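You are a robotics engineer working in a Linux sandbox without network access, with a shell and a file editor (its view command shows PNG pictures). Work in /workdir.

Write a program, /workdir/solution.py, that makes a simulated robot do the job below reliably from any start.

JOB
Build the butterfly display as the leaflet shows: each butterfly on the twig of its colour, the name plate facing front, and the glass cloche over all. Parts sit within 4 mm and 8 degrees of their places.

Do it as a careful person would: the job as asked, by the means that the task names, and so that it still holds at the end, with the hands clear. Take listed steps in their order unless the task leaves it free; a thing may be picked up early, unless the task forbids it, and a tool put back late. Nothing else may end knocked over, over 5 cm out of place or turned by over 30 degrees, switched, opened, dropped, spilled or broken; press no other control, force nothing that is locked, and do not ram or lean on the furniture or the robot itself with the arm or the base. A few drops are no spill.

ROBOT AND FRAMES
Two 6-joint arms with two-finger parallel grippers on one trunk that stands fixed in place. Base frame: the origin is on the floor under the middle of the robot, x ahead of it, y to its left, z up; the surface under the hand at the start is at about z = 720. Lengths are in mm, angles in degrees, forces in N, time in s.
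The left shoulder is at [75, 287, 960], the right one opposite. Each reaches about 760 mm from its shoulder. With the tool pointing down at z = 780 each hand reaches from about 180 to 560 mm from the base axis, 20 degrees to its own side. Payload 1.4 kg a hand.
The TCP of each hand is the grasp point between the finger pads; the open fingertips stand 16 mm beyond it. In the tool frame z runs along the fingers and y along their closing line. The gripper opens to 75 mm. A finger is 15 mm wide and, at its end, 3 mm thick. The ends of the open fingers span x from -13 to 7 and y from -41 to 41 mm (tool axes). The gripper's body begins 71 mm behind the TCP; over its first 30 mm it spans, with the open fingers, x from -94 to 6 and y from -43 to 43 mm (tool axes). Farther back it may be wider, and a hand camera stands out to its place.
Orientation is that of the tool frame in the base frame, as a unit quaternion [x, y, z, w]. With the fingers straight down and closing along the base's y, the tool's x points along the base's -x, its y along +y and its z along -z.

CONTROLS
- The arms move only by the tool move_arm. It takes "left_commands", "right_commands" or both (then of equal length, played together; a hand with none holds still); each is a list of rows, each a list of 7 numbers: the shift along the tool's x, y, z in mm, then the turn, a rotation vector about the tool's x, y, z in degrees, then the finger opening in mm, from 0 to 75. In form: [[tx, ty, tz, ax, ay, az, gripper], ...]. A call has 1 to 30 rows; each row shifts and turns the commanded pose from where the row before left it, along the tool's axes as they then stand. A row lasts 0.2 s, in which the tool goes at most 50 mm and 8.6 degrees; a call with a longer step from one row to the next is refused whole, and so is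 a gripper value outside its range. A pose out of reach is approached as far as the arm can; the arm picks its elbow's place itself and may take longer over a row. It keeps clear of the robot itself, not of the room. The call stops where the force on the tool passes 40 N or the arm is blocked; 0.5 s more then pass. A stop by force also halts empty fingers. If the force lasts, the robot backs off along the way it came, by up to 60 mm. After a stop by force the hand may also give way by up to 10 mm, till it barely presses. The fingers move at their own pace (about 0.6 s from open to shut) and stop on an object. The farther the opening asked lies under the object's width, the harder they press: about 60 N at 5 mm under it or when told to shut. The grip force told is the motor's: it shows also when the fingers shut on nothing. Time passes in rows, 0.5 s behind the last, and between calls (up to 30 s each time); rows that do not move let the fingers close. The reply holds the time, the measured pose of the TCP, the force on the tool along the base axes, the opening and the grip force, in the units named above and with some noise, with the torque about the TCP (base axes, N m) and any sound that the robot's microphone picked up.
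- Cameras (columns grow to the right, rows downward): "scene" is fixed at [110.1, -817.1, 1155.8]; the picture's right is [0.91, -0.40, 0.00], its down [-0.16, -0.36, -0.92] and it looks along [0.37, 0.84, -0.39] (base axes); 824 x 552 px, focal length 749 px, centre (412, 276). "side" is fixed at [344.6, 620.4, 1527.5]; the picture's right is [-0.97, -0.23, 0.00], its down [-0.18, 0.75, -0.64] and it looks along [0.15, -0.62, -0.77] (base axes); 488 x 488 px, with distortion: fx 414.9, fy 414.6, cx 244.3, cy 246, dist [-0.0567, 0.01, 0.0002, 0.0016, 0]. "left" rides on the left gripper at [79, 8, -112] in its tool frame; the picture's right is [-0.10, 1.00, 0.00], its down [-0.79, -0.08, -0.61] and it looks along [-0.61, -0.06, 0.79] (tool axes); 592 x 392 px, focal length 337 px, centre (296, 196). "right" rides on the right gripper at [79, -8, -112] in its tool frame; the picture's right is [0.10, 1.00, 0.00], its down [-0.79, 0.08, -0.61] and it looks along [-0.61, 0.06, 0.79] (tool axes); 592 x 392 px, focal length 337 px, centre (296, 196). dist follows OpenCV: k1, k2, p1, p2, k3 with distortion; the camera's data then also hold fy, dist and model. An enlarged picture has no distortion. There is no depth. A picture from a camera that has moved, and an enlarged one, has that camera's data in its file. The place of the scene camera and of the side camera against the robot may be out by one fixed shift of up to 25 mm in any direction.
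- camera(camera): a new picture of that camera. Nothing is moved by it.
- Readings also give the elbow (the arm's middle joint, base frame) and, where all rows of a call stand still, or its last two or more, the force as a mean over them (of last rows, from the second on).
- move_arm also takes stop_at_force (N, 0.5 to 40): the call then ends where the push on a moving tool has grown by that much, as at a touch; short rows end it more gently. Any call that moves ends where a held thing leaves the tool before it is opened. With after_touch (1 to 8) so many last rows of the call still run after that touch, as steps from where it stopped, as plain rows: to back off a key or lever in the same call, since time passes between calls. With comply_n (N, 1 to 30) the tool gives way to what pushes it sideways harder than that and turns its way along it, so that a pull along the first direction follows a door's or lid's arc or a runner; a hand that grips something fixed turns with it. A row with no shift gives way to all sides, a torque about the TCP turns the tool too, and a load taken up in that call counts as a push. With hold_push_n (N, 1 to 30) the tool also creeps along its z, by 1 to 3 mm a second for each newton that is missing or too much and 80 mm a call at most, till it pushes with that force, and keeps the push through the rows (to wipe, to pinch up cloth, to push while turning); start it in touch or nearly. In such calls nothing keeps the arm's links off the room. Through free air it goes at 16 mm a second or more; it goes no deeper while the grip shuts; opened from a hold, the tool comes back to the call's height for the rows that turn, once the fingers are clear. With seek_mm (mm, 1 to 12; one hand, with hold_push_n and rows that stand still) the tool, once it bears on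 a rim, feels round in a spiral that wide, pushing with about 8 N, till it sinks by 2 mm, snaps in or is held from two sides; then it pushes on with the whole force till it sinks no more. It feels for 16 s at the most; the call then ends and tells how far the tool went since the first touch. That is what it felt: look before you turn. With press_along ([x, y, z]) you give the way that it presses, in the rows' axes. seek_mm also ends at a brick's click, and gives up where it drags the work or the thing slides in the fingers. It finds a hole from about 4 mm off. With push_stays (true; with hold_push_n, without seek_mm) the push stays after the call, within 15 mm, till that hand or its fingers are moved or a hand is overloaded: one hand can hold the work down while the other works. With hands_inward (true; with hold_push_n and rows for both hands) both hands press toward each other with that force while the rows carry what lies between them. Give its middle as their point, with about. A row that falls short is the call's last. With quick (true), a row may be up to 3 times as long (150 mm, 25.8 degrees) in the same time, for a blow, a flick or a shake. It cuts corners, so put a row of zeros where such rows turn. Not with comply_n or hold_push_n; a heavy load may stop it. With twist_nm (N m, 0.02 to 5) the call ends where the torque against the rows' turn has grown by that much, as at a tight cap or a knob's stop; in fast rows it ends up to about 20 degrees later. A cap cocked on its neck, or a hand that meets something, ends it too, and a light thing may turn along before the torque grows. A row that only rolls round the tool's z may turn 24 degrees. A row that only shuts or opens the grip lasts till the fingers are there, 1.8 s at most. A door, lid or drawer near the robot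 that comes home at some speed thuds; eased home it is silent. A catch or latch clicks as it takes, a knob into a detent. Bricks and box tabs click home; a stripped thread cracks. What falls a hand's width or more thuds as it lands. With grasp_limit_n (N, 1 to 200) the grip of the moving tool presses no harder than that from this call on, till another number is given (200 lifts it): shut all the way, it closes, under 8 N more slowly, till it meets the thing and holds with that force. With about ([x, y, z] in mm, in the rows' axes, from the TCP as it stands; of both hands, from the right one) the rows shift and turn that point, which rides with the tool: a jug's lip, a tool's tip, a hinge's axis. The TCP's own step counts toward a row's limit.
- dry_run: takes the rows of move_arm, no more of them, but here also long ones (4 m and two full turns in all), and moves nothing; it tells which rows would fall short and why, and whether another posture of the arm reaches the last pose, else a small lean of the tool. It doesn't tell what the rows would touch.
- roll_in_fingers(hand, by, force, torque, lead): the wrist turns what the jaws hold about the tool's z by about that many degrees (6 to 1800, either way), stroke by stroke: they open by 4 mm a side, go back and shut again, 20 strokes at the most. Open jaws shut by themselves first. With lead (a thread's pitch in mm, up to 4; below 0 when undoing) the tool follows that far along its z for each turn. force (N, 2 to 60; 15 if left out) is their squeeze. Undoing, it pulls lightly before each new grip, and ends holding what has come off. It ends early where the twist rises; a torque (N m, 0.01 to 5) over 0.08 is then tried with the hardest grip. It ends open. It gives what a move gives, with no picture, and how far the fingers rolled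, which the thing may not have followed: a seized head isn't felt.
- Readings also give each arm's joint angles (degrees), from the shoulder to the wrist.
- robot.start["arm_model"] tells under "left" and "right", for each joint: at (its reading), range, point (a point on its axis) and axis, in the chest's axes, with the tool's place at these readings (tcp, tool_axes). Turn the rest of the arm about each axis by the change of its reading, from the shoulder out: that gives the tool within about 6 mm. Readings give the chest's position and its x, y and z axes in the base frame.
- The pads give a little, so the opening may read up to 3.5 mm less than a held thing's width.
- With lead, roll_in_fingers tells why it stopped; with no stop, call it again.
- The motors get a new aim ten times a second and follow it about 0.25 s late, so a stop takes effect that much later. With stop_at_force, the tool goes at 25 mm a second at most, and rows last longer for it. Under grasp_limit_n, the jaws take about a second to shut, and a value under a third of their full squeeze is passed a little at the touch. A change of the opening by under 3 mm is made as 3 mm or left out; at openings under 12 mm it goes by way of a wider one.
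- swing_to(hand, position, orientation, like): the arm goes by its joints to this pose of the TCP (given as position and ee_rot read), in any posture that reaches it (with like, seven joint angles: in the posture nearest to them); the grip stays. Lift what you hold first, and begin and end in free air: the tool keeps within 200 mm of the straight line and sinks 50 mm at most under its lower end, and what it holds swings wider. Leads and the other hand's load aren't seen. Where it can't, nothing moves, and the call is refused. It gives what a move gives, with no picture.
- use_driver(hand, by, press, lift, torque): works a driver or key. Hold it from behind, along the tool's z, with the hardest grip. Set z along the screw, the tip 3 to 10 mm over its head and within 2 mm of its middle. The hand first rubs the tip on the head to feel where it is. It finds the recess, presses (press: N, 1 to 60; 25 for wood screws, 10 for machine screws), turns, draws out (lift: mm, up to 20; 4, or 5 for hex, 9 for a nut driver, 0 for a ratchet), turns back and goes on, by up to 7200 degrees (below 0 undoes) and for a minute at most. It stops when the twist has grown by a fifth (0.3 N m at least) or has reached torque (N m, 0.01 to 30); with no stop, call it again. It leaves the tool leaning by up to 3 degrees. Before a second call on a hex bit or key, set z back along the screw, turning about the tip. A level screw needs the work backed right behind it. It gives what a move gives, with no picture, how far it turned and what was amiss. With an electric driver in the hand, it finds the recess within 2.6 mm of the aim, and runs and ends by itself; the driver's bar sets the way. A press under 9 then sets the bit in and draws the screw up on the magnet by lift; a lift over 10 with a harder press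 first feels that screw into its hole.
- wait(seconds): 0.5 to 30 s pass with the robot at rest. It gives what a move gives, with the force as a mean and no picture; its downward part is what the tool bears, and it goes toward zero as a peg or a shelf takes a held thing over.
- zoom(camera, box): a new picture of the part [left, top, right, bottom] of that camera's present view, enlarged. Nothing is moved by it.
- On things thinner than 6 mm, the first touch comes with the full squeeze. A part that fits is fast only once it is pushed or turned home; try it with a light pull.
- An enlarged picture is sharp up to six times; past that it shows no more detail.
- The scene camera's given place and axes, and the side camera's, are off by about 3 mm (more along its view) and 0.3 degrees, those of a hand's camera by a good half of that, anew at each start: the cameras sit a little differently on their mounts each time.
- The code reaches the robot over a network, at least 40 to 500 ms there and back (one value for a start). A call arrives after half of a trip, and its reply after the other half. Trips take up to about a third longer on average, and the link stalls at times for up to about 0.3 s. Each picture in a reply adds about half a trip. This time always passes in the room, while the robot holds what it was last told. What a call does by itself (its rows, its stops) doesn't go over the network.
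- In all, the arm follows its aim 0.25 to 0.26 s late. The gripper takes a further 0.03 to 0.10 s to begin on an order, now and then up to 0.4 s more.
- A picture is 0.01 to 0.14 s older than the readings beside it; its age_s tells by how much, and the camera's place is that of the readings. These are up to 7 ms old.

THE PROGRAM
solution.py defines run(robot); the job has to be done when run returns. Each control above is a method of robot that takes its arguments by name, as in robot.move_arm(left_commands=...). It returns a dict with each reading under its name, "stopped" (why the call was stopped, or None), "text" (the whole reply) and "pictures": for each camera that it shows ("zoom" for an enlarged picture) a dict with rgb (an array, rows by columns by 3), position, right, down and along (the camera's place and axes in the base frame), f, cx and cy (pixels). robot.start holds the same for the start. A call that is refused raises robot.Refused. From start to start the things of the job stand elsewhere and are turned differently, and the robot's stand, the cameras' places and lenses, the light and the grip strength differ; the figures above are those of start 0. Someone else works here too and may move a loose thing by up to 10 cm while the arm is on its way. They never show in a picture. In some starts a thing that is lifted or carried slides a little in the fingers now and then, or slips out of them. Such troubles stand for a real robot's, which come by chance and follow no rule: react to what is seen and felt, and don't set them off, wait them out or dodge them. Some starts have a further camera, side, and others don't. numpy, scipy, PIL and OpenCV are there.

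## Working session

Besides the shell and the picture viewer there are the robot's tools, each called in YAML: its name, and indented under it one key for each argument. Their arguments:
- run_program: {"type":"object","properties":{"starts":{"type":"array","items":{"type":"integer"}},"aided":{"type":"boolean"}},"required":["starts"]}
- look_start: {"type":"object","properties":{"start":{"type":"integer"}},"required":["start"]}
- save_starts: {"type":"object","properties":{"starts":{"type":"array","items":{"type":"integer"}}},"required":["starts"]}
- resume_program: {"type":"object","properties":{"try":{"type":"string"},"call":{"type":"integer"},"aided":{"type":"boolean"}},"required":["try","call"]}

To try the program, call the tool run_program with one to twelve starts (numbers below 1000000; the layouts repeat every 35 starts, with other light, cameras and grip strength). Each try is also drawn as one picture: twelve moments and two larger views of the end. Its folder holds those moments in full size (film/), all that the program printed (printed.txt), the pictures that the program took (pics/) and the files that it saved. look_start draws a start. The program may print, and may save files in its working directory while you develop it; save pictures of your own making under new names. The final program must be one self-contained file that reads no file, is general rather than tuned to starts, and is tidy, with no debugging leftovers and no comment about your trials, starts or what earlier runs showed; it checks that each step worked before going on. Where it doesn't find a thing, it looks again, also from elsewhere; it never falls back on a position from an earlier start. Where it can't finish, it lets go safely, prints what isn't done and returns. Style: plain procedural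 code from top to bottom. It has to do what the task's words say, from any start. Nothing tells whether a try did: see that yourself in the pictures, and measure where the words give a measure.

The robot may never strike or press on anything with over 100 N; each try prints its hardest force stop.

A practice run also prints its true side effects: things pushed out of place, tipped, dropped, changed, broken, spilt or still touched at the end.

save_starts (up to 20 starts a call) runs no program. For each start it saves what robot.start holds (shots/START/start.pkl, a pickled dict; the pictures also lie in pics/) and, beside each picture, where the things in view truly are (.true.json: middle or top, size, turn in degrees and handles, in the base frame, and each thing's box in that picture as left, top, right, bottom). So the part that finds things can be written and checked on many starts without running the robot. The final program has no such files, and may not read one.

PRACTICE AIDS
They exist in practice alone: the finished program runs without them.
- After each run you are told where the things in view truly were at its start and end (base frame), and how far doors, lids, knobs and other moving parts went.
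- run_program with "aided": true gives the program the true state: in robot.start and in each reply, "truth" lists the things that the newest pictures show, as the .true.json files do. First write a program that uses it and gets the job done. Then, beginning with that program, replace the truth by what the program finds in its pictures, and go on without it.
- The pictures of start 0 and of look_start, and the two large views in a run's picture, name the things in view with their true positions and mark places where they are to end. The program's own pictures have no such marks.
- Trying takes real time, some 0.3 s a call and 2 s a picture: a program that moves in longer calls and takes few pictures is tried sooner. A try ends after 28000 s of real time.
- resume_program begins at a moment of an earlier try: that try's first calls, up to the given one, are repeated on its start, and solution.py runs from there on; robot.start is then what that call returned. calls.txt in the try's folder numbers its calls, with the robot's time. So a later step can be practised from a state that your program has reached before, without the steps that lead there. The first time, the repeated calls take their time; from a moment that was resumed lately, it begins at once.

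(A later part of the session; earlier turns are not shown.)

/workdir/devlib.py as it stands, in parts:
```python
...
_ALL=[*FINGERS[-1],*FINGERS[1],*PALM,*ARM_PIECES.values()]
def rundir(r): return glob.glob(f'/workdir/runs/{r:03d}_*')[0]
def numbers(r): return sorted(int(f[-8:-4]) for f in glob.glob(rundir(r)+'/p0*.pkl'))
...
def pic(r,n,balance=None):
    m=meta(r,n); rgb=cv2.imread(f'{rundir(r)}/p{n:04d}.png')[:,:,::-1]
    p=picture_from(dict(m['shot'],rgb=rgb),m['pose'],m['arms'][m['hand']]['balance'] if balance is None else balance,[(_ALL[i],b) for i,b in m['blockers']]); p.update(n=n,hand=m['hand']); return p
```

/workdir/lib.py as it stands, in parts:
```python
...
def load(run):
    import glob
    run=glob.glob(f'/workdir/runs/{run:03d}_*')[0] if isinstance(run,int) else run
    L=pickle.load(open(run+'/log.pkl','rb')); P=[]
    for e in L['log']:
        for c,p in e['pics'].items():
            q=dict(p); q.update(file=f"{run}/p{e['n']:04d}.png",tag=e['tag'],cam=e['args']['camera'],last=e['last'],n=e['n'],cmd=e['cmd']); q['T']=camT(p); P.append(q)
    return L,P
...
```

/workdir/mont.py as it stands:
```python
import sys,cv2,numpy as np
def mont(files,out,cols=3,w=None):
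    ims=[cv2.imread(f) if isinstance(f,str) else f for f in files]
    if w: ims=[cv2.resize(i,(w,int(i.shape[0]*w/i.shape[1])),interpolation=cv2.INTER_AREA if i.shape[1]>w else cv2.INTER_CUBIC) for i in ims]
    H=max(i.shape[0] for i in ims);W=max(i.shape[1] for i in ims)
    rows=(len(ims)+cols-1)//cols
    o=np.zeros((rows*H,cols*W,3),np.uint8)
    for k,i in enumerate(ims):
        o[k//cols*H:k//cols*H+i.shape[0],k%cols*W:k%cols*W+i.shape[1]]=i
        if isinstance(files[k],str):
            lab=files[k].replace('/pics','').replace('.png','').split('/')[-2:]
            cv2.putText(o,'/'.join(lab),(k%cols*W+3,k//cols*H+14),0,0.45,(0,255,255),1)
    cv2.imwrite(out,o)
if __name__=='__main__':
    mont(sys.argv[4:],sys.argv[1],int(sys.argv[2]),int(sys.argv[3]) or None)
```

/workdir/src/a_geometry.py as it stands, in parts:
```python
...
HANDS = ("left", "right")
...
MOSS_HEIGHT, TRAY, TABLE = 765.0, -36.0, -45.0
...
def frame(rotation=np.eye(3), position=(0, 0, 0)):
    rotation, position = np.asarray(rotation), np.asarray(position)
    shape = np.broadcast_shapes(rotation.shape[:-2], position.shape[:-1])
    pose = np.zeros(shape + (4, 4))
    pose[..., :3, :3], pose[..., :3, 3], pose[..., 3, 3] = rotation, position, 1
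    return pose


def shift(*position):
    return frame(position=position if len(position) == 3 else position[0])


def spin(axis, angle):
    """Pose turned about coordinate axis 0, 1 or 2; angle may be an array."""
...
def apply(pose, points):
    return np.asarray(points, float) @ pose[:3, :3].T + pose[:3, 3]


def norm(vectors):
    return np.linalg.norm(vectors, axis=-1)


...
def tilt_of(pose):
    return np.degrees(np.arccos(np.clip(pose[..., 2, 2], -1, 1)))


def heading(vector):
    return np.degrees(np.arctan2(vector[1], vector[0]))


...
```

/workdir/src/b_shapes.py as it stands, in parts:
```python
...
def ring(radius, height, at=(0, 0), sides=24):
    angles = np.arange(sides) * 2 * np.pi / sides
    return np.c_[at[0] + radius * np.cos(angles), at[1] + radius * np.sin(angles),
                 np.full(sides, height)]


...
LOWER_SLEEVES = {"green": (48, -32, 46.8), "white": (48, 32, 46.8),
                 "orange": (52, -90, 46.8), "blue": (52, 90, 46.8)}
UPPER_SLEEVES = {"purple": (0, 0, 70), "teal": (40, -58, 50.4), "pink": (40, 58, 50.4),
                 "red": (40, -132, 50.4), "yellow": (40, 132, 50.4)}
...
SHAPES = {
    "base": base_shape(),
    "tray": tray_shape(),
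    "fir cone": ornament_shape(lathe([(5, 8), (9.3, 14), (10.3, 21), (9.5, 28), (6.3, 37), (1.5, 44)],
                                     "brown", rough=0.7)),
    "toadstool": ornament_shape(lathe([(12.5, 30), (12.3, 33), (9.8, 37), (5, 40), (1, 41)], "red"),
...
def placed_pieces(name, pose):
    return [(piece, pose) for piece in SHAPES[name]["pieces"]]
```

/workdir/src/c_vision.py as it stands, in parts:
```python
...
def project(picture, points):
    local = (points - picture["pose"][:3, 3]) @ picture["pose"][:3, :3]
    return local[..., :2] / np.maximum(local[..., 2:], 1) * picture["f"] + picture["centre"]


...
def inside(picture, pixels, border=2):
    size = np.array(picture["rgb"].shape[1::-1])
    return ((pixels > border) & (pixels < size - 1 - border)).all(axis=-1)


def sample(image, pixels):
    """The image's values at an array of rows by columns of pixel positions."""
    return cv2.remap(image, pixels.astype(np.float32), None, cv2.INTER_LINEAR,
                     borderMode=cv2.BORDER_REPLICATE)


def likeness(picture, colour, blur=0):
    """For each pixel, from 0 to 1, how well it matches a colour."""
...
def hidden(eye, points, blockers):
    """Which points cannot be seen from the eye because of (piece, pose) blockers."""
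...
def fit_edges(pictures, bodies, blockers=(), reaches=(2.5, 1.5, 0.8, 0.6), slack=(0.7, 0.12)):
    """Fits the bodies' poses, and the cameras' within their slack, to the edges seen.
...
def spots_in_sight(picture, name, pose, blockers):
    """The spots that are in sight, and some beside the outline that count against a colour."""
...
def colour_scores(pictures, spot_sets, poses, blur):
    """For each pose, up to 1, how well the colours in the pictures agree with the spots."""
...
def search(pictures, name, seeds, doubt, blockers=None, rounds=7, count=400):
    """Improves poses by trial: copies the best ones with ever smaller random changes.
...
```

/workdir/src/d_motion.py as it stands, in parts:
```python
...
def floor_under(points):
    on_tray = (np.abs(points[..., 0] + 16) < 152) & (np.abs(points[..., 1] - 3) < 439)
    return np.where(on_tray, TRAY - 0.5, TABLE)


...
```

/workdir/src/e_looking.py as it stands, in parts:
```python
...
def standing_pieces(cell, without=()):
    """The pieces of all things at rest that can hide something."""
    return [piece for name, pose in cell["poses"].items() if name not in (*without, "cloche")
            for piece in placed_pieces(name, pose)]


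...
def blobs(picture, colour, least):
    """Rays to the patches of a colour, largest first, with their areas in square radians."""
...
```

```bash
cd /workdir && ls runs runs/012_start2 | head -80; ls start0/pics; python3 -c "
import json
d=json.load(open('shots/2/pics/000_side.true.json')) if __import__('os').path.exists('shots/2/pics/000_side.true.json') else json.load(open('shots/2/pics/000_scene.true.json'))
for t in (d if isinstance(d,list) else d.get('things',d)): print(t)
"
```

```text
runs:
002_start0
004_start0
005_start0
006_start0
007_start0
008_start0
009_start0
010_start1
011_start1
012_start11
012_start13
012_start15
012_start18
012_start2
012_start7

runs/012_start2:
calls.txt
film
film.png
log.pkl
log.txt
p0004.pkl
p0004.png
p0005.pkl
p0005.png
p0007.pkl
p0007.png
p0009.pkl
p0009.png
p0011.pkl
p0011.png
p0013.pkl
p0013.png
p0015.pkl
p0015.png
p0017.pkl
p0017.png
p0019.pkl
p0019.png
p0021.pkl
p0021.png
p0023.pkl
p0023.png
p0025.pkl
p0025.png
p0027.pkl
p0027.png
p0030.pkl
p0030.png
p0032.pkl
p0032.png
p0034.pkl
p0034.png
p0036.pkl
p0036.png
p0038.pkl
p0038.png
p0040.pkl
p0040.png
p0042.pkl
p0042.png
p0044.pkl
p0044.png
p0046.pkl
p0046.png
p0048.pkl
p0048.png
p0051.pkl
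p0051.png
p0053.pkl
p0053.png
p0055.pkl
p0055.png
p0057.pkl
p0057.png
p0059.pkl
p0059.png
p0061.pkl
000_left.json
000_left.png
000_right.json
000_right.png
000_scene.json
000_scene.png
000_side.json
000_side.png
{'name': 'round cloche base', 'centre': [512.0, -90.0, 747.0], 'size': [200.0, 200.0, 37.0], 'yaw': -89.0, 'tilt': 0, 'foot_top_z': [729.0, 766.0], 'box': [247, 232, 330, 304]}
{'name': 'lower branch', 'centre': [439.0, 98.0, 765.0], 'size': [116.0, 61.0, 64.0], 'yaw': -89.0, 'tilt': 0, 'foot_top_z': [733.0, 797.0], 'box': [220, 194, 251, 231]}
{'name': 'blue butterfly', 'centre': [499.0, -350.0, 763.0], 'size': [42.0, 12.0, 57.0], 'yaw': -89.0, 'tilt': 0, 'foot_top_z': [734.0, 791.0], 'box': [323, 345, 333, 365]}
{'name': 'orange butterfly', 'centre': [575.0, -379.0, 763.0], 'size': [42.0, 12.0, 57.0], 'yaw': -89.0, 'tilt': 0, 'foot_top_z': [734.0, 791.0], 'box': [361, 347, 371, 366]}
{'name': 'white butterfly', 'centre': [425.0, -397.0, 763.0], 'size': [42.0, 12.0, 57.0], 'yaw': -89.0, 'tilt': 0, 'foot_top_z': [734.0, 791.0]}
{'name': 'green butterfly', 'centre': [571.0, -229.0, 763.0], 'size': [42.0, 12.0, 57.0], 'yaw': -89.0, 'tilt': 0, 'foot_top_z': [734.0, 791.0], 'box': [331, 290, 340, 309]}
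{'name': 'upper branch', 'centre': [633.0, 88.0, 764.0], 'size': [80.0, 60.0, 70.0], 'yaw': -171.0, 'tilt': 0, 'foot_top_z': [729.0, 799.0], 'box': [291, 182, 327, 210]}
{'name': 'yellow butterfly', 'centre': [427.0, -472.0, 763.0], 'size': [42.0, 12.0, 57.0], 'yaw': -89.0, 'tilt': 0, 'foot_top_z': [734.0, 791.0], 'box': [314, 408, 323, 429]}
{'name': 'red butterfly', 'centre': [573.0, -304.0, 763.0], 'size': [42.0, 12.0, 57.0], 'yaw': -89.0, 'tilt': 0, 'foot_top_z': [734.0, 791.0], 'box': [346, 317, 356, 337]}
{'name': 'pink butterfly', 'centre': [423.0, -322.0, 763.0], 'size': [42.0, 12.0, 57.0], 'yaw': -89.0, 'tilt': 0, 'foot_top_z': [734.0, 791.0], 'box': [285, 344, 293, 362]}
{'name': 'teal butterfly', 'centre': [501.0, -425.0, 763.0], 'size': [42.0, 12.0, 57.0], 'yaw': -89.0, 'tilt': 0, 'foot_top_z': [734.0, 791.0], 'box': [338, 376, 348, 397]}
{'name': 'purple butterfly', 'centre': [497.0, -275.0, 763.0], 'size': [42.0, 12.0, 57.0], 'yaw': -89.0, 'tilt': 0, 'foot_top_z': [734.0, 791.0], 'box': [309, 316, 318, 335]}
{'name': 'snail shell', 'centre': [436.0, 367.0, 735.0], 'size': [22.0, 22.0, 31.0], 'yaw': 30.0, 'tilt': 0, 'foot_top_z': [720.0, 751.0], 'box': [203, 147, 210, 155]}
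{'name': 'toadstool', 'centre': [436.0, 250.0, 738.0], 'size': [25.0, 25.0, 41.0], 'yaw': -101.0, 'tilt': 76, 'foot_top_z': [716.0, 761.0], 'box': [211, 173, 226, 182]}
{'name': 'fir cone', 'centre': [380.0, 194.0, 751.0], 'size': [21.0, 21.0, 44.0], 'yaw': 5.0, 'tilt': 0, 'foot_top_z': [729.0, 773.0], 'box': [200, 188, 208, 201]}
{'name': 'butterfly name plate', 'centre': [372.0, -94.0, 748.0], 'size': [56.0, 5.0, 29.0], 'yaw': -89.0, 'tilt': 0, 'foot_top_z': [734.0, 763.0], 'box': [229, 269, 239, 295]}
```

View /workdir/start0/pics/000_side.png

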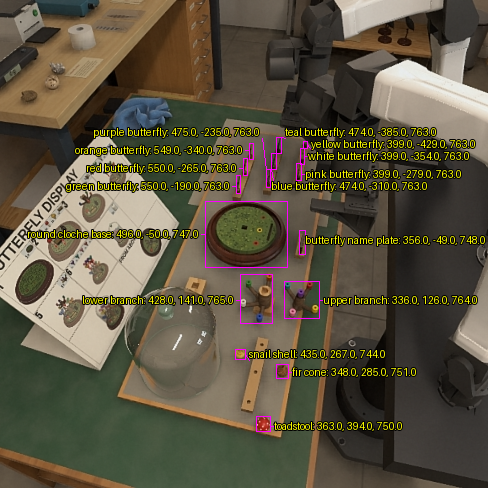

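```bash
cd /workdir && cat > layouts.py <<'E'
import json,glob,numpy as np
def truth(n):
    out={}
    for f in sorted(glob.glob(f'/workdir/shots/{n}/pics/*.true.json')):
        d=json.load(open(f))
        for t in (d if isinstance(d,list) else d.get('things',d)): out[t['name']]=t
    return out
def table(n):
    T=truth(n); b=T['round cloche base']; a=np.radians(b['yaw']+90); c,s=np.cos(a),np.sin(a)
    out={}
    for k,t in T.items():
        d=np.array(t['centre'])-[b['centre'][0],b['centre'][1],765]
        out[k]=(np.array([c*d[0]+s*d[1],-s*d[0]+c*d[1],d[2]]),(t['yaw']-b['yaw']+180)%360-180,t['tilt'])
    return b,out
if __name__=='__main__':
    for n in range(25):
        b,o=table(n); s=f"{n:2d} B{b['centre'][0]:.0f},{b['centre'][1]:.0f},{b['yaw']+90:.0f}"
        for k in ('lower branch','upper branch','fir cone','toadstool','snail shell'):
            if k in o: p,y,t=o[k]; s+=f" |{k[0]} {p[0]:.0f},{p[1]:.0f},{p[2]:.0f} y{y:.0f} t{t}"
            else: s+=f" |{k[0]} -"
        ex=[k for k in o if 'cloche' in k and 'base' not in k]
        print(s,[(o[k][0].round()) for k in ex])
E
python3 layouts.py
```

```text
 0 B496,-50,0 |l -68,191,0 y0 t0 |u -160,176,-1 y18 t0 |f -148,335,-14 y-127 t0 |t -133,444,-15 y-90 t0 |s -61,317,-21 y33 t0 []
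 1 B523,-104,1 |l 9,173,-17 y-6 t36 |u 117,188,-1 y-134 t0 |f -142,416,-14 y-25 t0 |t -142,353,-15 y-177 t0 |s -70,267,-21 y-145 t0 []
 2 B512,-90,1 |l -70,189,0 y0 t0 |u 124,176,-1 y-82 t0 |f -127,286,-14 y94 t0 |t -70,341,-27 y-12 t76 |s -68,458,-30 y119 t0 []
 3 B522,0,0 |l -69,190,0 y0 t0 |u 72,180,3 y0 t0 |f -128,458,-23 y-27 t0 |t -140,328,-15 y32 t0 |s -17,465,-30 y72 t0 []
 4 B479,-51,-2 |l -69,191,0 y0 t0 |u 72,180,3 y0 t0 |f -68,389,-14 y-155 t0 |t -148,315,-15 y-82 t0 |s -46,513,-34 y127 t90 []
 5 B522,0,0 |l -69,190,0 y0 t0 |u 72,180,3 y0 t0 |f -44,480,-23 y141 t0 |t -73,378,-15 y-121 t0 |s 8,216,-21 y6 t0 []
 6 B522,50,0 |l -42,168,-11 y-96 t35 |u 72,180,3 y0 t0 |f -69,482,-23 y-61 t0 |t -58,331,-15 y83 t0 |s -151,320,-21 y-24 t0 []
 7 B419,-159,0 |l -69,190,0 y0 t0 |u 20,206,-1 y-148 t0 |f -144,287,-14 y46 t0 |t -139,405,-15 y-57 t0 |s -77,481,-30 y19 t0 []
 8 B464,-59,1 |l -192,178,-24 y-158 t52 |u 42,182,-1 y-140 t0 |f -94,478,-23 y-100 t0 |t 8,470,-24 y-128 t0 |s -52,344,-21 y97 t0 []
 9 B431,-158,0 |l -69,190,0 y0 t0 |u 39,185,-1 y0 t0 |f -132,433,-14 y160 t0 |t -62,306,-15 y0 t0 |s -91,483,-30 y148 t0 []
10 B522,0,0 |l -32,177,-11 y-121 t35 |u 72,180,3 y0 t0 |f -114,473,-23 y129 t0 |t -151,297,-15 y-99 t0 |s -38,465,-30 y141 t0 []
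11 B477,-49,-1 |l -162,165,-19 y-124 t43 |u 120,188,-1 y-34 t0 |f 8,222,-14 y-14 t0 |t -201,314,-25 y132 t156 |s -97,439,-21 y169 t0 []
12 B518,-60,0 |l -142,218,-11 y110 t36 |u 19,193,-1 y126 t0 |f -44,487,-23 y86 t0 |t -139,415,-15 y102 t0 |s -144,285,-21 y128 t0 []
13 B466,-101,0 |l -46,167,-12 y-89 t32 |u 137,177,-10 y118 t50 |f -135,260,-14 y-66 t0 |t 14,478,-24 y-61 t0 |s -140,411,-21 y-81 t0 []
14 B422,-100,0 |l -69,190,0 y0 t0 |u 138,196,-1 y-14 t0 |f -148,225,-14 y-122 t0 |t -96,527,-36 y-77 t76 |s -73,280,-21 y-87 t0 []
15 B472,-100,0 |l -55,205,-11 y-176 t35 |u -160,203,-1 y-175 t0 |f -54,331,-26 y15 t90 |t -151,389,-15 y-73 t0 |s -137,309,-21 y80 t0 []
16 B478,-54,0 |l -69,190,0 y0 t0 |u 72,180,3 y0 t0 |f -139,460,-23 y117 t0 |t -140,251,-15 y162 t0 |s -102,470,-30 y78 t0 []
17 B522,0,0 |l -135,172,-15 y6 t33 |u 119,180,-1 y-41 t0 |f -145,342,-14 y110 t0 |t -11,484,-24 y-155 t0 |s -25,208,-21 y35 t0 []
18 B563,-52,1 |l 4,180,-6 y1 t92 |u -161,282,-1 y2 t0 |f -27,476,-23 y-19 t0 |t 17,469,-24 y-23 t0 |s -71,359,-21 y168 t0 []
19 B475,-57,-2 |l -68,191,0 y0 t0 |u 74,180,3 y0 t0 |f -148,305,-14 y2 t0 |t -138,397,-15 y-86 t0 |s -61,364,-21 y-108 t0 []
20 B472,-100,0 |l -115,191,-4 y31 t2 |u 124,173,-1 y-160 t0 |f -53,364,-14 y-86 t0 |t -112,481,-24 y-67 t0 |s 8,213,-21 y-9 t0 []
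21 B481,-42,0 |l -189,174,-22 y-171 t47 |u 23,174,-9 y96 t47 |f -81,225,-14 y-152 t0 |t -58,325,-15 y-155 t0 |s -92,478,-34 y-98 t90 []
22 B472,-100,0 |l -167,226,-19 y120 t43 |u 127,189,-1 y136 t0 |f -33,468,-23 y-139 t0 |t -40,242,-15 y174 t0 |s -199,304,-34 y-177 t90 []
23 B469,-42,-1 |l -160,152,-6 y14 t93 |u 39,186,-1 y-15 t0 |f -148,481,-23 y56 t0 |t -64,459,-24 y56 t0 |s -139,281,-21 y118 t0 []
24 B472,-100,0 |l -151,147,-17 y-85 t37 |u 20,171,-11 y-149 t58 |f 193,231,-35 y-180 t90 |t -142,438,-15 y-58 t0 |s -148,329,-21 y-32 t0 []
```

```bash
cd /workdir && python3 - <<'E'
import re
s=open('devlib.py').read()
s=s.replace("def rundir(r): return glob.glob(f'/workdir/runs/{r:03d}_*')[0]","def rundir(r): return glob.glob(f'/workdir/runs/{r:03d}_*')[0] if isinstance(r,int) else f'/workdir/runs/{r[0]:03d}_start{r[1]}'")
open('devlib.py','w').write(s)
E
python3 - <<'E'
import sys; sys.path.insert(0,'/workdir')
from devlib import *
fs=[]
for r in [(12,13),(12,11)]:
    fs+=[f'{rundir(r)}/p{n:04d}.png' for n in numbers(r)[-12:-6]]
mont('/workdir/v/a.png',3,560,fs) if False else os.system('cd /workdir; python3 mont.py v/a.png 3 560 '+' '.join(fs))
E
```

```text
(no output)
```

View /workdir/v/a.png

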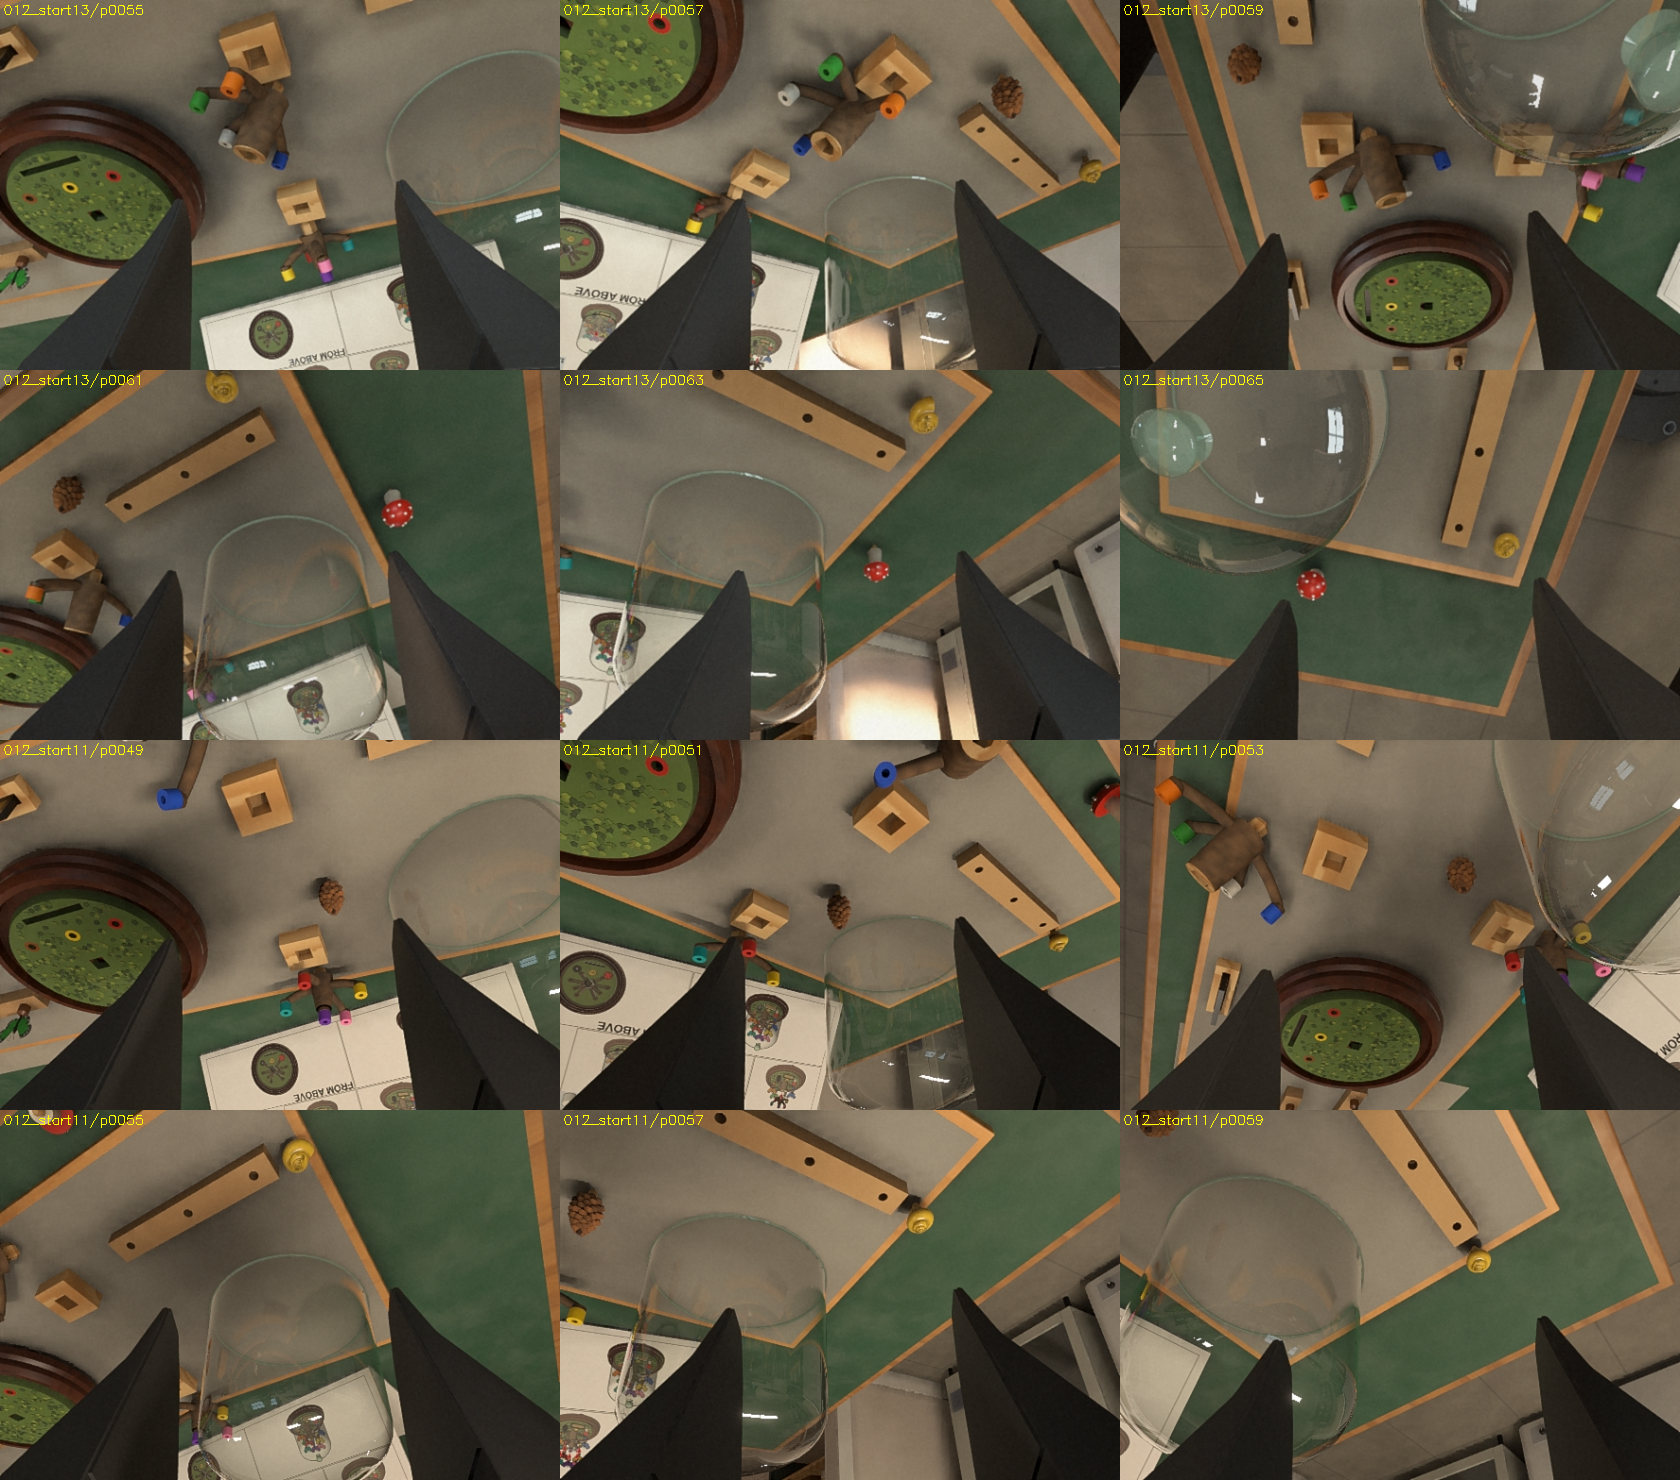

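```bash
cd /workdir && cat > t.py <<'E'
from devlib import *
R=[(11,1),(12,2),(12,7),(12,11),(12,13),(12,15),(12,18)]
for r in R:
    for hand in HANDS:
        M=[];Y=[];G=[]
        for n in numbers(r)[6:]:
            p=pic(r,n)
            if p['hand']!=hand: continue
            for L,pts in ((M,np.r_[ring(55,0),ring(25,0)]),(G,ring(112,TRAY,sides=60))):
                ok=inside(p,project(p,pts))&~hidden(p['pose'][:3,3],pts,p['blockers']+placed_pieces('base',np.eye(4))[1:2]*(L is G))
                if ok.sum()>20: L.append(np.median(sample(p['rgb'],project(p,pts[ok])[None])[0],axis=0))
        M=np.array(M);G=np.array(G)
        print(r,hand,len(M),'moss',np.median(M,0),'g range',M[:,1].min().round(2),M[:,1].max().round(2),'r/g b/g',np.median(M[:,[0,2]]/M[:,1:2],0),'tray',np.median(G,0),np.median(G[:,[0,2]]/G[:,1:2],0))
E
python3 t.py
```

```text
(11, 1) left 14 moss [0.43 0.48 0.25] g range 0.41 0.5 r/g b/g [0.89 0.53] tray [0.47 0.43 0.36] [1.11 0.87]
(11, 1) right 12 moss [0.36 0.42 0.23] g range 0.41 0.46 r/g b/g [0.87 0.55] tray [0.39 0.37 0.33] [1.09 0.91]
(12, 2) left 12 moss [0.3  0.34 0.16] g range 0.3 0.37 r/g b/g [0.89 0.49] tray [0.34 0.3  0.25] [1.1  0.85]
(12, 2) right 11 moss [0.47 0.54 0.28] g range 0.48 0.6 r/g b/g [0.88 0.52] tray [0.54 0.51 0.43] [1.08 0.85]
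(12, 7) left 16 moss [0.29 0.33 0.15] g range 0.29 0.39 r/g b/g [0.88 0.46] tray [0.34 0.31 0.25] [1.11 0.8 ]
(12, 7) right 11 moss [0.29 0.33 0.15] g range 0.26 0.35 r/g b/g [0.89 0.46] tray [0.34 0.29 0.23] [1.12 0.81]
(12, 11) left 13 moss [0.34 0.37 0.18] g range 0.31 0.41 r/g b/g [0.91 0.48] tray [0.42 0.37 0.3 ] [1.12 0.83]
(12, 11) right 8 moss [0.28 0.33 0.16] g range 0.23 0.37 r/g b/g [0.84 0.5 ] tray [0.35 0.34 0.29] [1.04 0.87]
(12, 13) left 14 moss [0.37 0.43 0.22] g range 0.38 0.49 r/g b/g [0.87 0.5 ] tray [0.4  0.37 0.32] [1.08 0.85]
(12, 13) right 11 moss [0.35 0.4  0.2 ] g range 0.34 0.45 r/g b/g [0.89 0.5 ] tray [0.44 0.39 0.33] [1.1  0.85]
(12, 15) left 13 moss [0.42 0.47 0.23] g range 0.4 0.54 r/g b/g [0.88 0.5 ] tray [0.51 0.47 0.39] [1.08 0.84]
(12, 15) right 9 moss [0.42 0.5  0.26] g range 0.39 0.53 r/g b/g [0.86 0.52] tray [0.54 0.51 0.45] [1.05 0.88]
(12, 18) left 14 moss [0.31 0.36 0.2 ] g range 0.32 0.4 r/g b/g [0.88 0.55] tray [0.34 0.33 0.31] [1.05 0.95]
(12, 18) right 8 moss [0.31 0.35 0.19] g range 0.32 0.4 r/g b/g [0.89 0.53] tray [0.32 0.29 0.28] [1.08 0.94]
```

```bash
cd /workdir && cat > src/f_finding.py <<'E'


# ----------------------------------------------------------------- finding

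BUTTERFLIES = [colour + " butterfly" for colour in (*LOWER_SLEEVES, *UPPER_SLEEVES)]
KEY_COLOURS = {"lower branch": ("green", "blue", "orange"), "upper branch": ("purple", "teal", "pink"),
               "toadstool": ("red",), "snail": ("shell",), "fir cone": ("brown",), "name plate": ("gold",),
               **{name: (name.split()[0],) for name in BUTTERFLIES}}
ATTITUDES = frame(Rotation.random(900, 0).as_matrix())
UPRIGHTS = spin(2, np.arange(0, 360, 10.0))


def middle_of(name, pose):
    return apply(pose, SHAPES[name]["middle"])


def in_sight(picture, points, blockers=()):
    seen = inside(picture, project(picture, points))
    seen[seen] = ~hidden(picture["pose"][:3, 3], points[seen], [*picture["blockers"], *blockers])
    return seen


def height_over_floor(name, poses):
    corners = SHAPES[name]["hull"]["corners"] @ np.swapaxes(poses[..., :3, :3], -1, -2) + poses[..., None, :3, 3]
    return (corners[..., 2] - floor_under(corners)).min(axis=-1)


def glimpses(pictures, colour, size, blockers):
    """Points at which patches of a colour, about size mm across, line up in the pictures."""
    heights, lines = np.arange(-42, 150, 2.0), []
    for picture in pictures:
        eye = picture["pose"][:3, 3]
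        for ray, area in zip(*blobs(picture, colour, (0.3 * size / eye[2]) ** 2)):
            if ray[2] < -0.3 and area < (2 * size / eye[2]) ** 2:
                lines.append(eye + np.outer((heights - eye[2]) / ray[2], ray))
    if not lines:
        return []
    points = np.concatenate(lines[:300])
    agreed, count = np.zeros(len(points)), np.full(len(points), 1.0)
    for picture in pictures:
        pixels, seen = project(picture, points)[None], in_sight(picture, points)
        blur = int(0.25 * size * picture["f"] / picture["pose"][2, 3])
        near, wide = (sample(likeness(picture, colour, each), pixels)[0] for each in (blur, 6 * blur + 3))
        agreed, count = agreed + seen * (near - wide), count + seen
    scores = agreed / count * (np.abs(points[:, 0] + 10) < 260) * (np.abs(points[:, 1]) < 650)
    chosen = []
    for index in np.argsort(-scores)[:1500]:
        point = points[index]
        if scores[index] > 0.1 and len(chosen) < 4 and all(norm(point - each) > size for each in chosen):
            if all(norm(apply(pose, SHAPES[name]["cloud"]) - point).min() > 6 for name, pose in blockers.items()):
                chosen.append(point)
    return chosen


def match(cell, pictures, name, pose, doubt):
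    """Fits a part near a pose to the pictures; gives its pose and a rating from 0 to 1."""
    blockers = standing_pieces(cell, [name])
    pose, _ = search(pictures, name, [pose], doubt, blockers)
    body = dict(name=name, pose=pose, doubt=(3, 8))
    cameras, _ = fit_edges(pictures, [body], blockers)
    pictures = [dict(picture, pose=camera) for picture, camera in zip(pictures, cameras)]
    spot_sets = [spots_in_sight(picture, name, body["pose"], blockers) for picture in pictures]
    colours = colour_scores(pictures, spot_sets, body["pose"][None], 0.7)[0]
    return body["pose"], np.sqrt(max(colours, 0) * body["support"])


def guesses(cell, pictures, name):
    """Poses that a part may have anywhere in these pictures, with their ratings, best first."""
    known = {other: pose for other, pose in cell["poses"].items() if other not in (name, "cloche")}
    found = []
    for colour in KEY_COLOURS[name]:
        corners = np.concatenate([piece["corners"] for piece in SHAPES[name]["pieces"] if piece["colour"] == colour])
        key, size = (corners.min(axis=0) + corners.max(axis=0)) / 2, min(np.ptp(corners, axis=0).max(), 25)
        for point in glimpses(pictures, colour, size, known):
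            views = [picture for picture in pictures if in_sight(picture, point[None])[0]]
            views = sorted(views, key=lambda view: norm(project(view, point) - view["centre"]))[:4]
            for turns in (UPRIGHTS, ATTITUDES):
                seeds = shift(point) @ turns @ shift(-key)
                seeds = seeds[height_over_floor(name, seeds) > -8]
                if len(seeds) and views:
                    found.append((*search(views, name, seeds, (2, 8), rounds=5, count=200), views))
    found = sorted(found, key=lambda guess: -guess[1])[:6]
    return sorted((match(cell, views, name, pose, (1.5, 4)) for pose, _, views in found), key=lambda guess: -guess[1])
E
cat > t.py <<'E'
from devlib import *
import layouts
NM={'snail':'snail shell','name plate':'butterfly name plate'}
def bal(r,hand):
    M=[]
    for n in numbers(r)[4:-12]:
        p=pic(r,n)
        if p['hand']==hand:
            pts=np.r_[ring(55,0),ring(25,0)]; pts=pts[in_sight(p,pts)]
            M.append(np.median(sample(p['rgb'],project(p,pts)[None])[0],axis=0))
    return np.array([.37,.42,.215])/np.median(M,0)
def err(s,name,pose):
    t=layouts.table(s)[1].get(NM.get(name,name))
    if t is None: return '?'
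    return f"d{(middle_of(name,pose)-t[0]).round()} tilt {tilt_of(pose):.0f}/{t[2]} yaw {heading(pose[:,0]):.0f}/{t[1]:.0f}"
if __name__=='__main__':
  for r in [(11,1),(12,2),(12,7),(12,11),(12,13),(12,15),(12,18)]:
    cell=dict(poses=dict(base=np.eye(4),tray=np.eye(4)))
    b=bal(r,'left'); P=[pic(r,n,b) for n in numbers(r)[-12:-6]]
    for name in ('lower branch','upper branch','toadstool','snail','fir cone'):
        t=time.time(); G=guesses(cell,P,name)
        print(r[1],name,'%.1fs'%(time.time()-t),np.array([g[1] for g in G]),err(r[1],name,G[0][0]) if G else None)
        if G and G[0][1]>.4: cell['poses'][name]=G[0][0]
E
cp t.py ev.py; python3 t.py
```

```text
1 lower branch 3.1s [0.61 0.6  0.6  0.59 0.22 0.11] d[-2.  0. -0.] tilt 35/36 yaw -6/-6
1 upper branch 4.2s [0.63 0.62 0.62 0.62 0.58 0.54] d[-3.  0. -1.] tilt 0/0 yaw -134/-134
1 toadstool 1.0s [0.59 0.37 0.3  0.3  0.24 0.19] d[-2.  1. -1.] tilt 1/0 yaw -124/-177
1 snail 1.0s [0.73 0.51 0.33 0.31 0.29 0.23] d[-4.  1.  1.] tilt 9/0 yaw -67/-145
1 fir cone 1.1s [0.8  0.69 0.62 0.59 0.38 0.34] d[-2.  1.  1.] tilt 1/0 yaw 128/-25
2 lower branch 3.5s [0.81 0.8  0.8  0.8  0.8  0.79] d[ 1.  0. -1.] tilt 0/0 yaw 0/0
2 upper branch 2.9s [0.73 0.69 0.69 0.69 0.67 0.64] d[ 2. -2. -2.] tilt 0/0 yaw -82/-82
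2 toadstool 1.6s [0.77 0.33 0.32 0.3  0.3  0.16] d[ 2.  0. -1.] tilt 77/76 yaw 71/-12
2 snail 1.7s [0.81 0.7  0.66 0.65 0.61 0.26] d[2. 1. 1.] tilt 5/0 yaw -136/119
2 fir cone 1.0s [0.87 0.63 0.36 0.34 0.33 0.  ] d[ 2.  1. -0.] tilt 1/0 yaw -30/94
7 lower branch 3.1s [0.75 0.75 0.74 0.72 0.72 0.21] d[ 0. -0. -1.] tilt 0/0 yaw 0/0
7 upper branch 4.3s [0.74 0.74 0.74 0.74 0.74 0.73] d[ 1. -1. -1.] tilt 0/0 yaw -149/-148
7 toadstool 0.9s [0.55 0.38 0.29 0.24 0.24 0.21] d[ 0.  2. -1.] tilt 12/0 yaw -85/-57
7 snail 1.0s [0.74 0.7  0.42 0.4  0.34 0.33] d[ 3. -0.  1.] tilt 4/0 yaw -166/19
7 fir cone 1.2s [0.88 0.76 0.56 0.44 0.35 0.28] d[ 1. -1.  0.] tilt 1/0 yaw -24/46
11 lower branch 1.7s [0.75 0.72 0.61 0.36 0.29 0.25] d[-0.  1. -0.] tilt 43/43 yaw -115/-124
11 upper branch 2.9s [0.76 0.75 0.74 0.65 0.65 0.62] d[ 1.  1. -1.] tilt 0/0 yaw -34/-34
11 toadstool 0.6s [0.56 0.53 0.44 0.42 0.34 0.24] d[-6. 15. 11.] tilt 24/156 yaw 115/132
11 snail 1.8s [0.76 0.75 0.62 0.6  0.52 0.35] d[-2.  5.  0.] tilt 10/0 yaw -111/169
11 fir cone 1.5s [0.82 0.72 0.61 0.57 0.56 0.43] d[ 0.  1. -0.] tilt 8/0 yaw 76/-14
13 lower branch 2.4s [0.76 0.71 0.71 0.27 0.26 0.24] d[-1.  1. -2.] tilt 33/32 yaw -98/-89
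13 upper branch 3.3s [0.64 0.63 0.63 0.62 0.62 0.62] d[-3.  1. -2.] tilt 50/50 yaw 108/118
13 toadstool 1.0s [0.64 0.34 0.21 0.16 0.15 0.1 ] d[-3. -1. -1.] tilt 1/0 yaw -17/-61
13 snail 1.0s [0.81 0.76 0.33 0.32 0.31 0.31] d[-2. -2.  2.] tilt 2/0 yaw 122/-81
13 fir cone 1.1s [0.84 0.75 0.64 0.57 0.28 0.  ] d[-3.  0.  1.] tilt 1/0 yaw 9/-66
15 lower branch 2.3s [0.71 0.7  0.26 0.19 0.17 0.  ] d[ 1.  1. -1.] tilt 35/35 yaw -165/-176
15 upper branch 1.8s [0.82 0.81 0.81 0.8  0.51 0.38] d[ 0.  1. -1.] tilt 0/0 yaw -175/-175
15 toadstool 1.3s [0.53 0.44 0.32 0.27 0.23 0.19] d[-0.  0. -1.] tilt 8/0 yaw 121/-73
15 snail 0.6s [0.73 0.68 0.33 0.29 0.18 0.11] d[1. 1. 2.] tilt 12/0 yaw -135/80
15 fir cone 1.4s [0.67 0.59 0.55 0.49 0.49 0.3 ] d[ 1. -0.  2.] tilt 132/90 yaw -105/15
18 lower branch 3.1s [0.81 0.79 0.79 0.79 0.79 0.78] d[-1.  1. -1.] tilt 92/92 yaw 179/1
18 upper branch 3.5s [0.84 0.83 0.83 0.83 0.82 0.81] d[-2. -0. -1.] tilt 0/0 yaw 2/2
18 toadstool 0.8s [0.75 0.41 0.36 0.29 0.29 0.17] d[-1.  1. -3.] tilt 0/0 yaw 29/-23
18 snail 1.1s [0.77 0.64 0.63 0.58 0.42 0.  ] d[-4. -0.  1.] tilt 7/0 yaw -174/168
18 fir cone 1.1s [0.76 0.7  0.62 0.35 0.   0.  ] d[-1.  1.  1.] tilt 16/0 yaw 120/-19
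```

```bash
cd /workdir && ls runs/008_start0 | tr '\n' ' ' | cut -c1-600; python3 mont.py v/a.png 3 592 runs/007_start0/p0127.png runs/007_start0/p0129.png runs/007_start0/p0131.png runs/008_start0/p0063.png runs/008_start0/p0065.png runs/008_start0/p0061.png
```

```text
calls.txt film film.png log.pkl p0004.png p0005.png p0006.png p0008.png p0009.png p0010.png p0012.png p0013.png p0014.png p0016.png p0017.png p0018.png p0020.png p0021.png p0022.png p0024.png p0025.png p0026.png p0034.png p0036.png p0039.png p0040.png p0041.png p0042.png p0043.png p0044.png p0052.png p0057.png p0058.png p0060.png p0061.png p0063.png p0065.png p0067.png p0070.png p0071.png p0072.png pics printed.txt solution.py 
```

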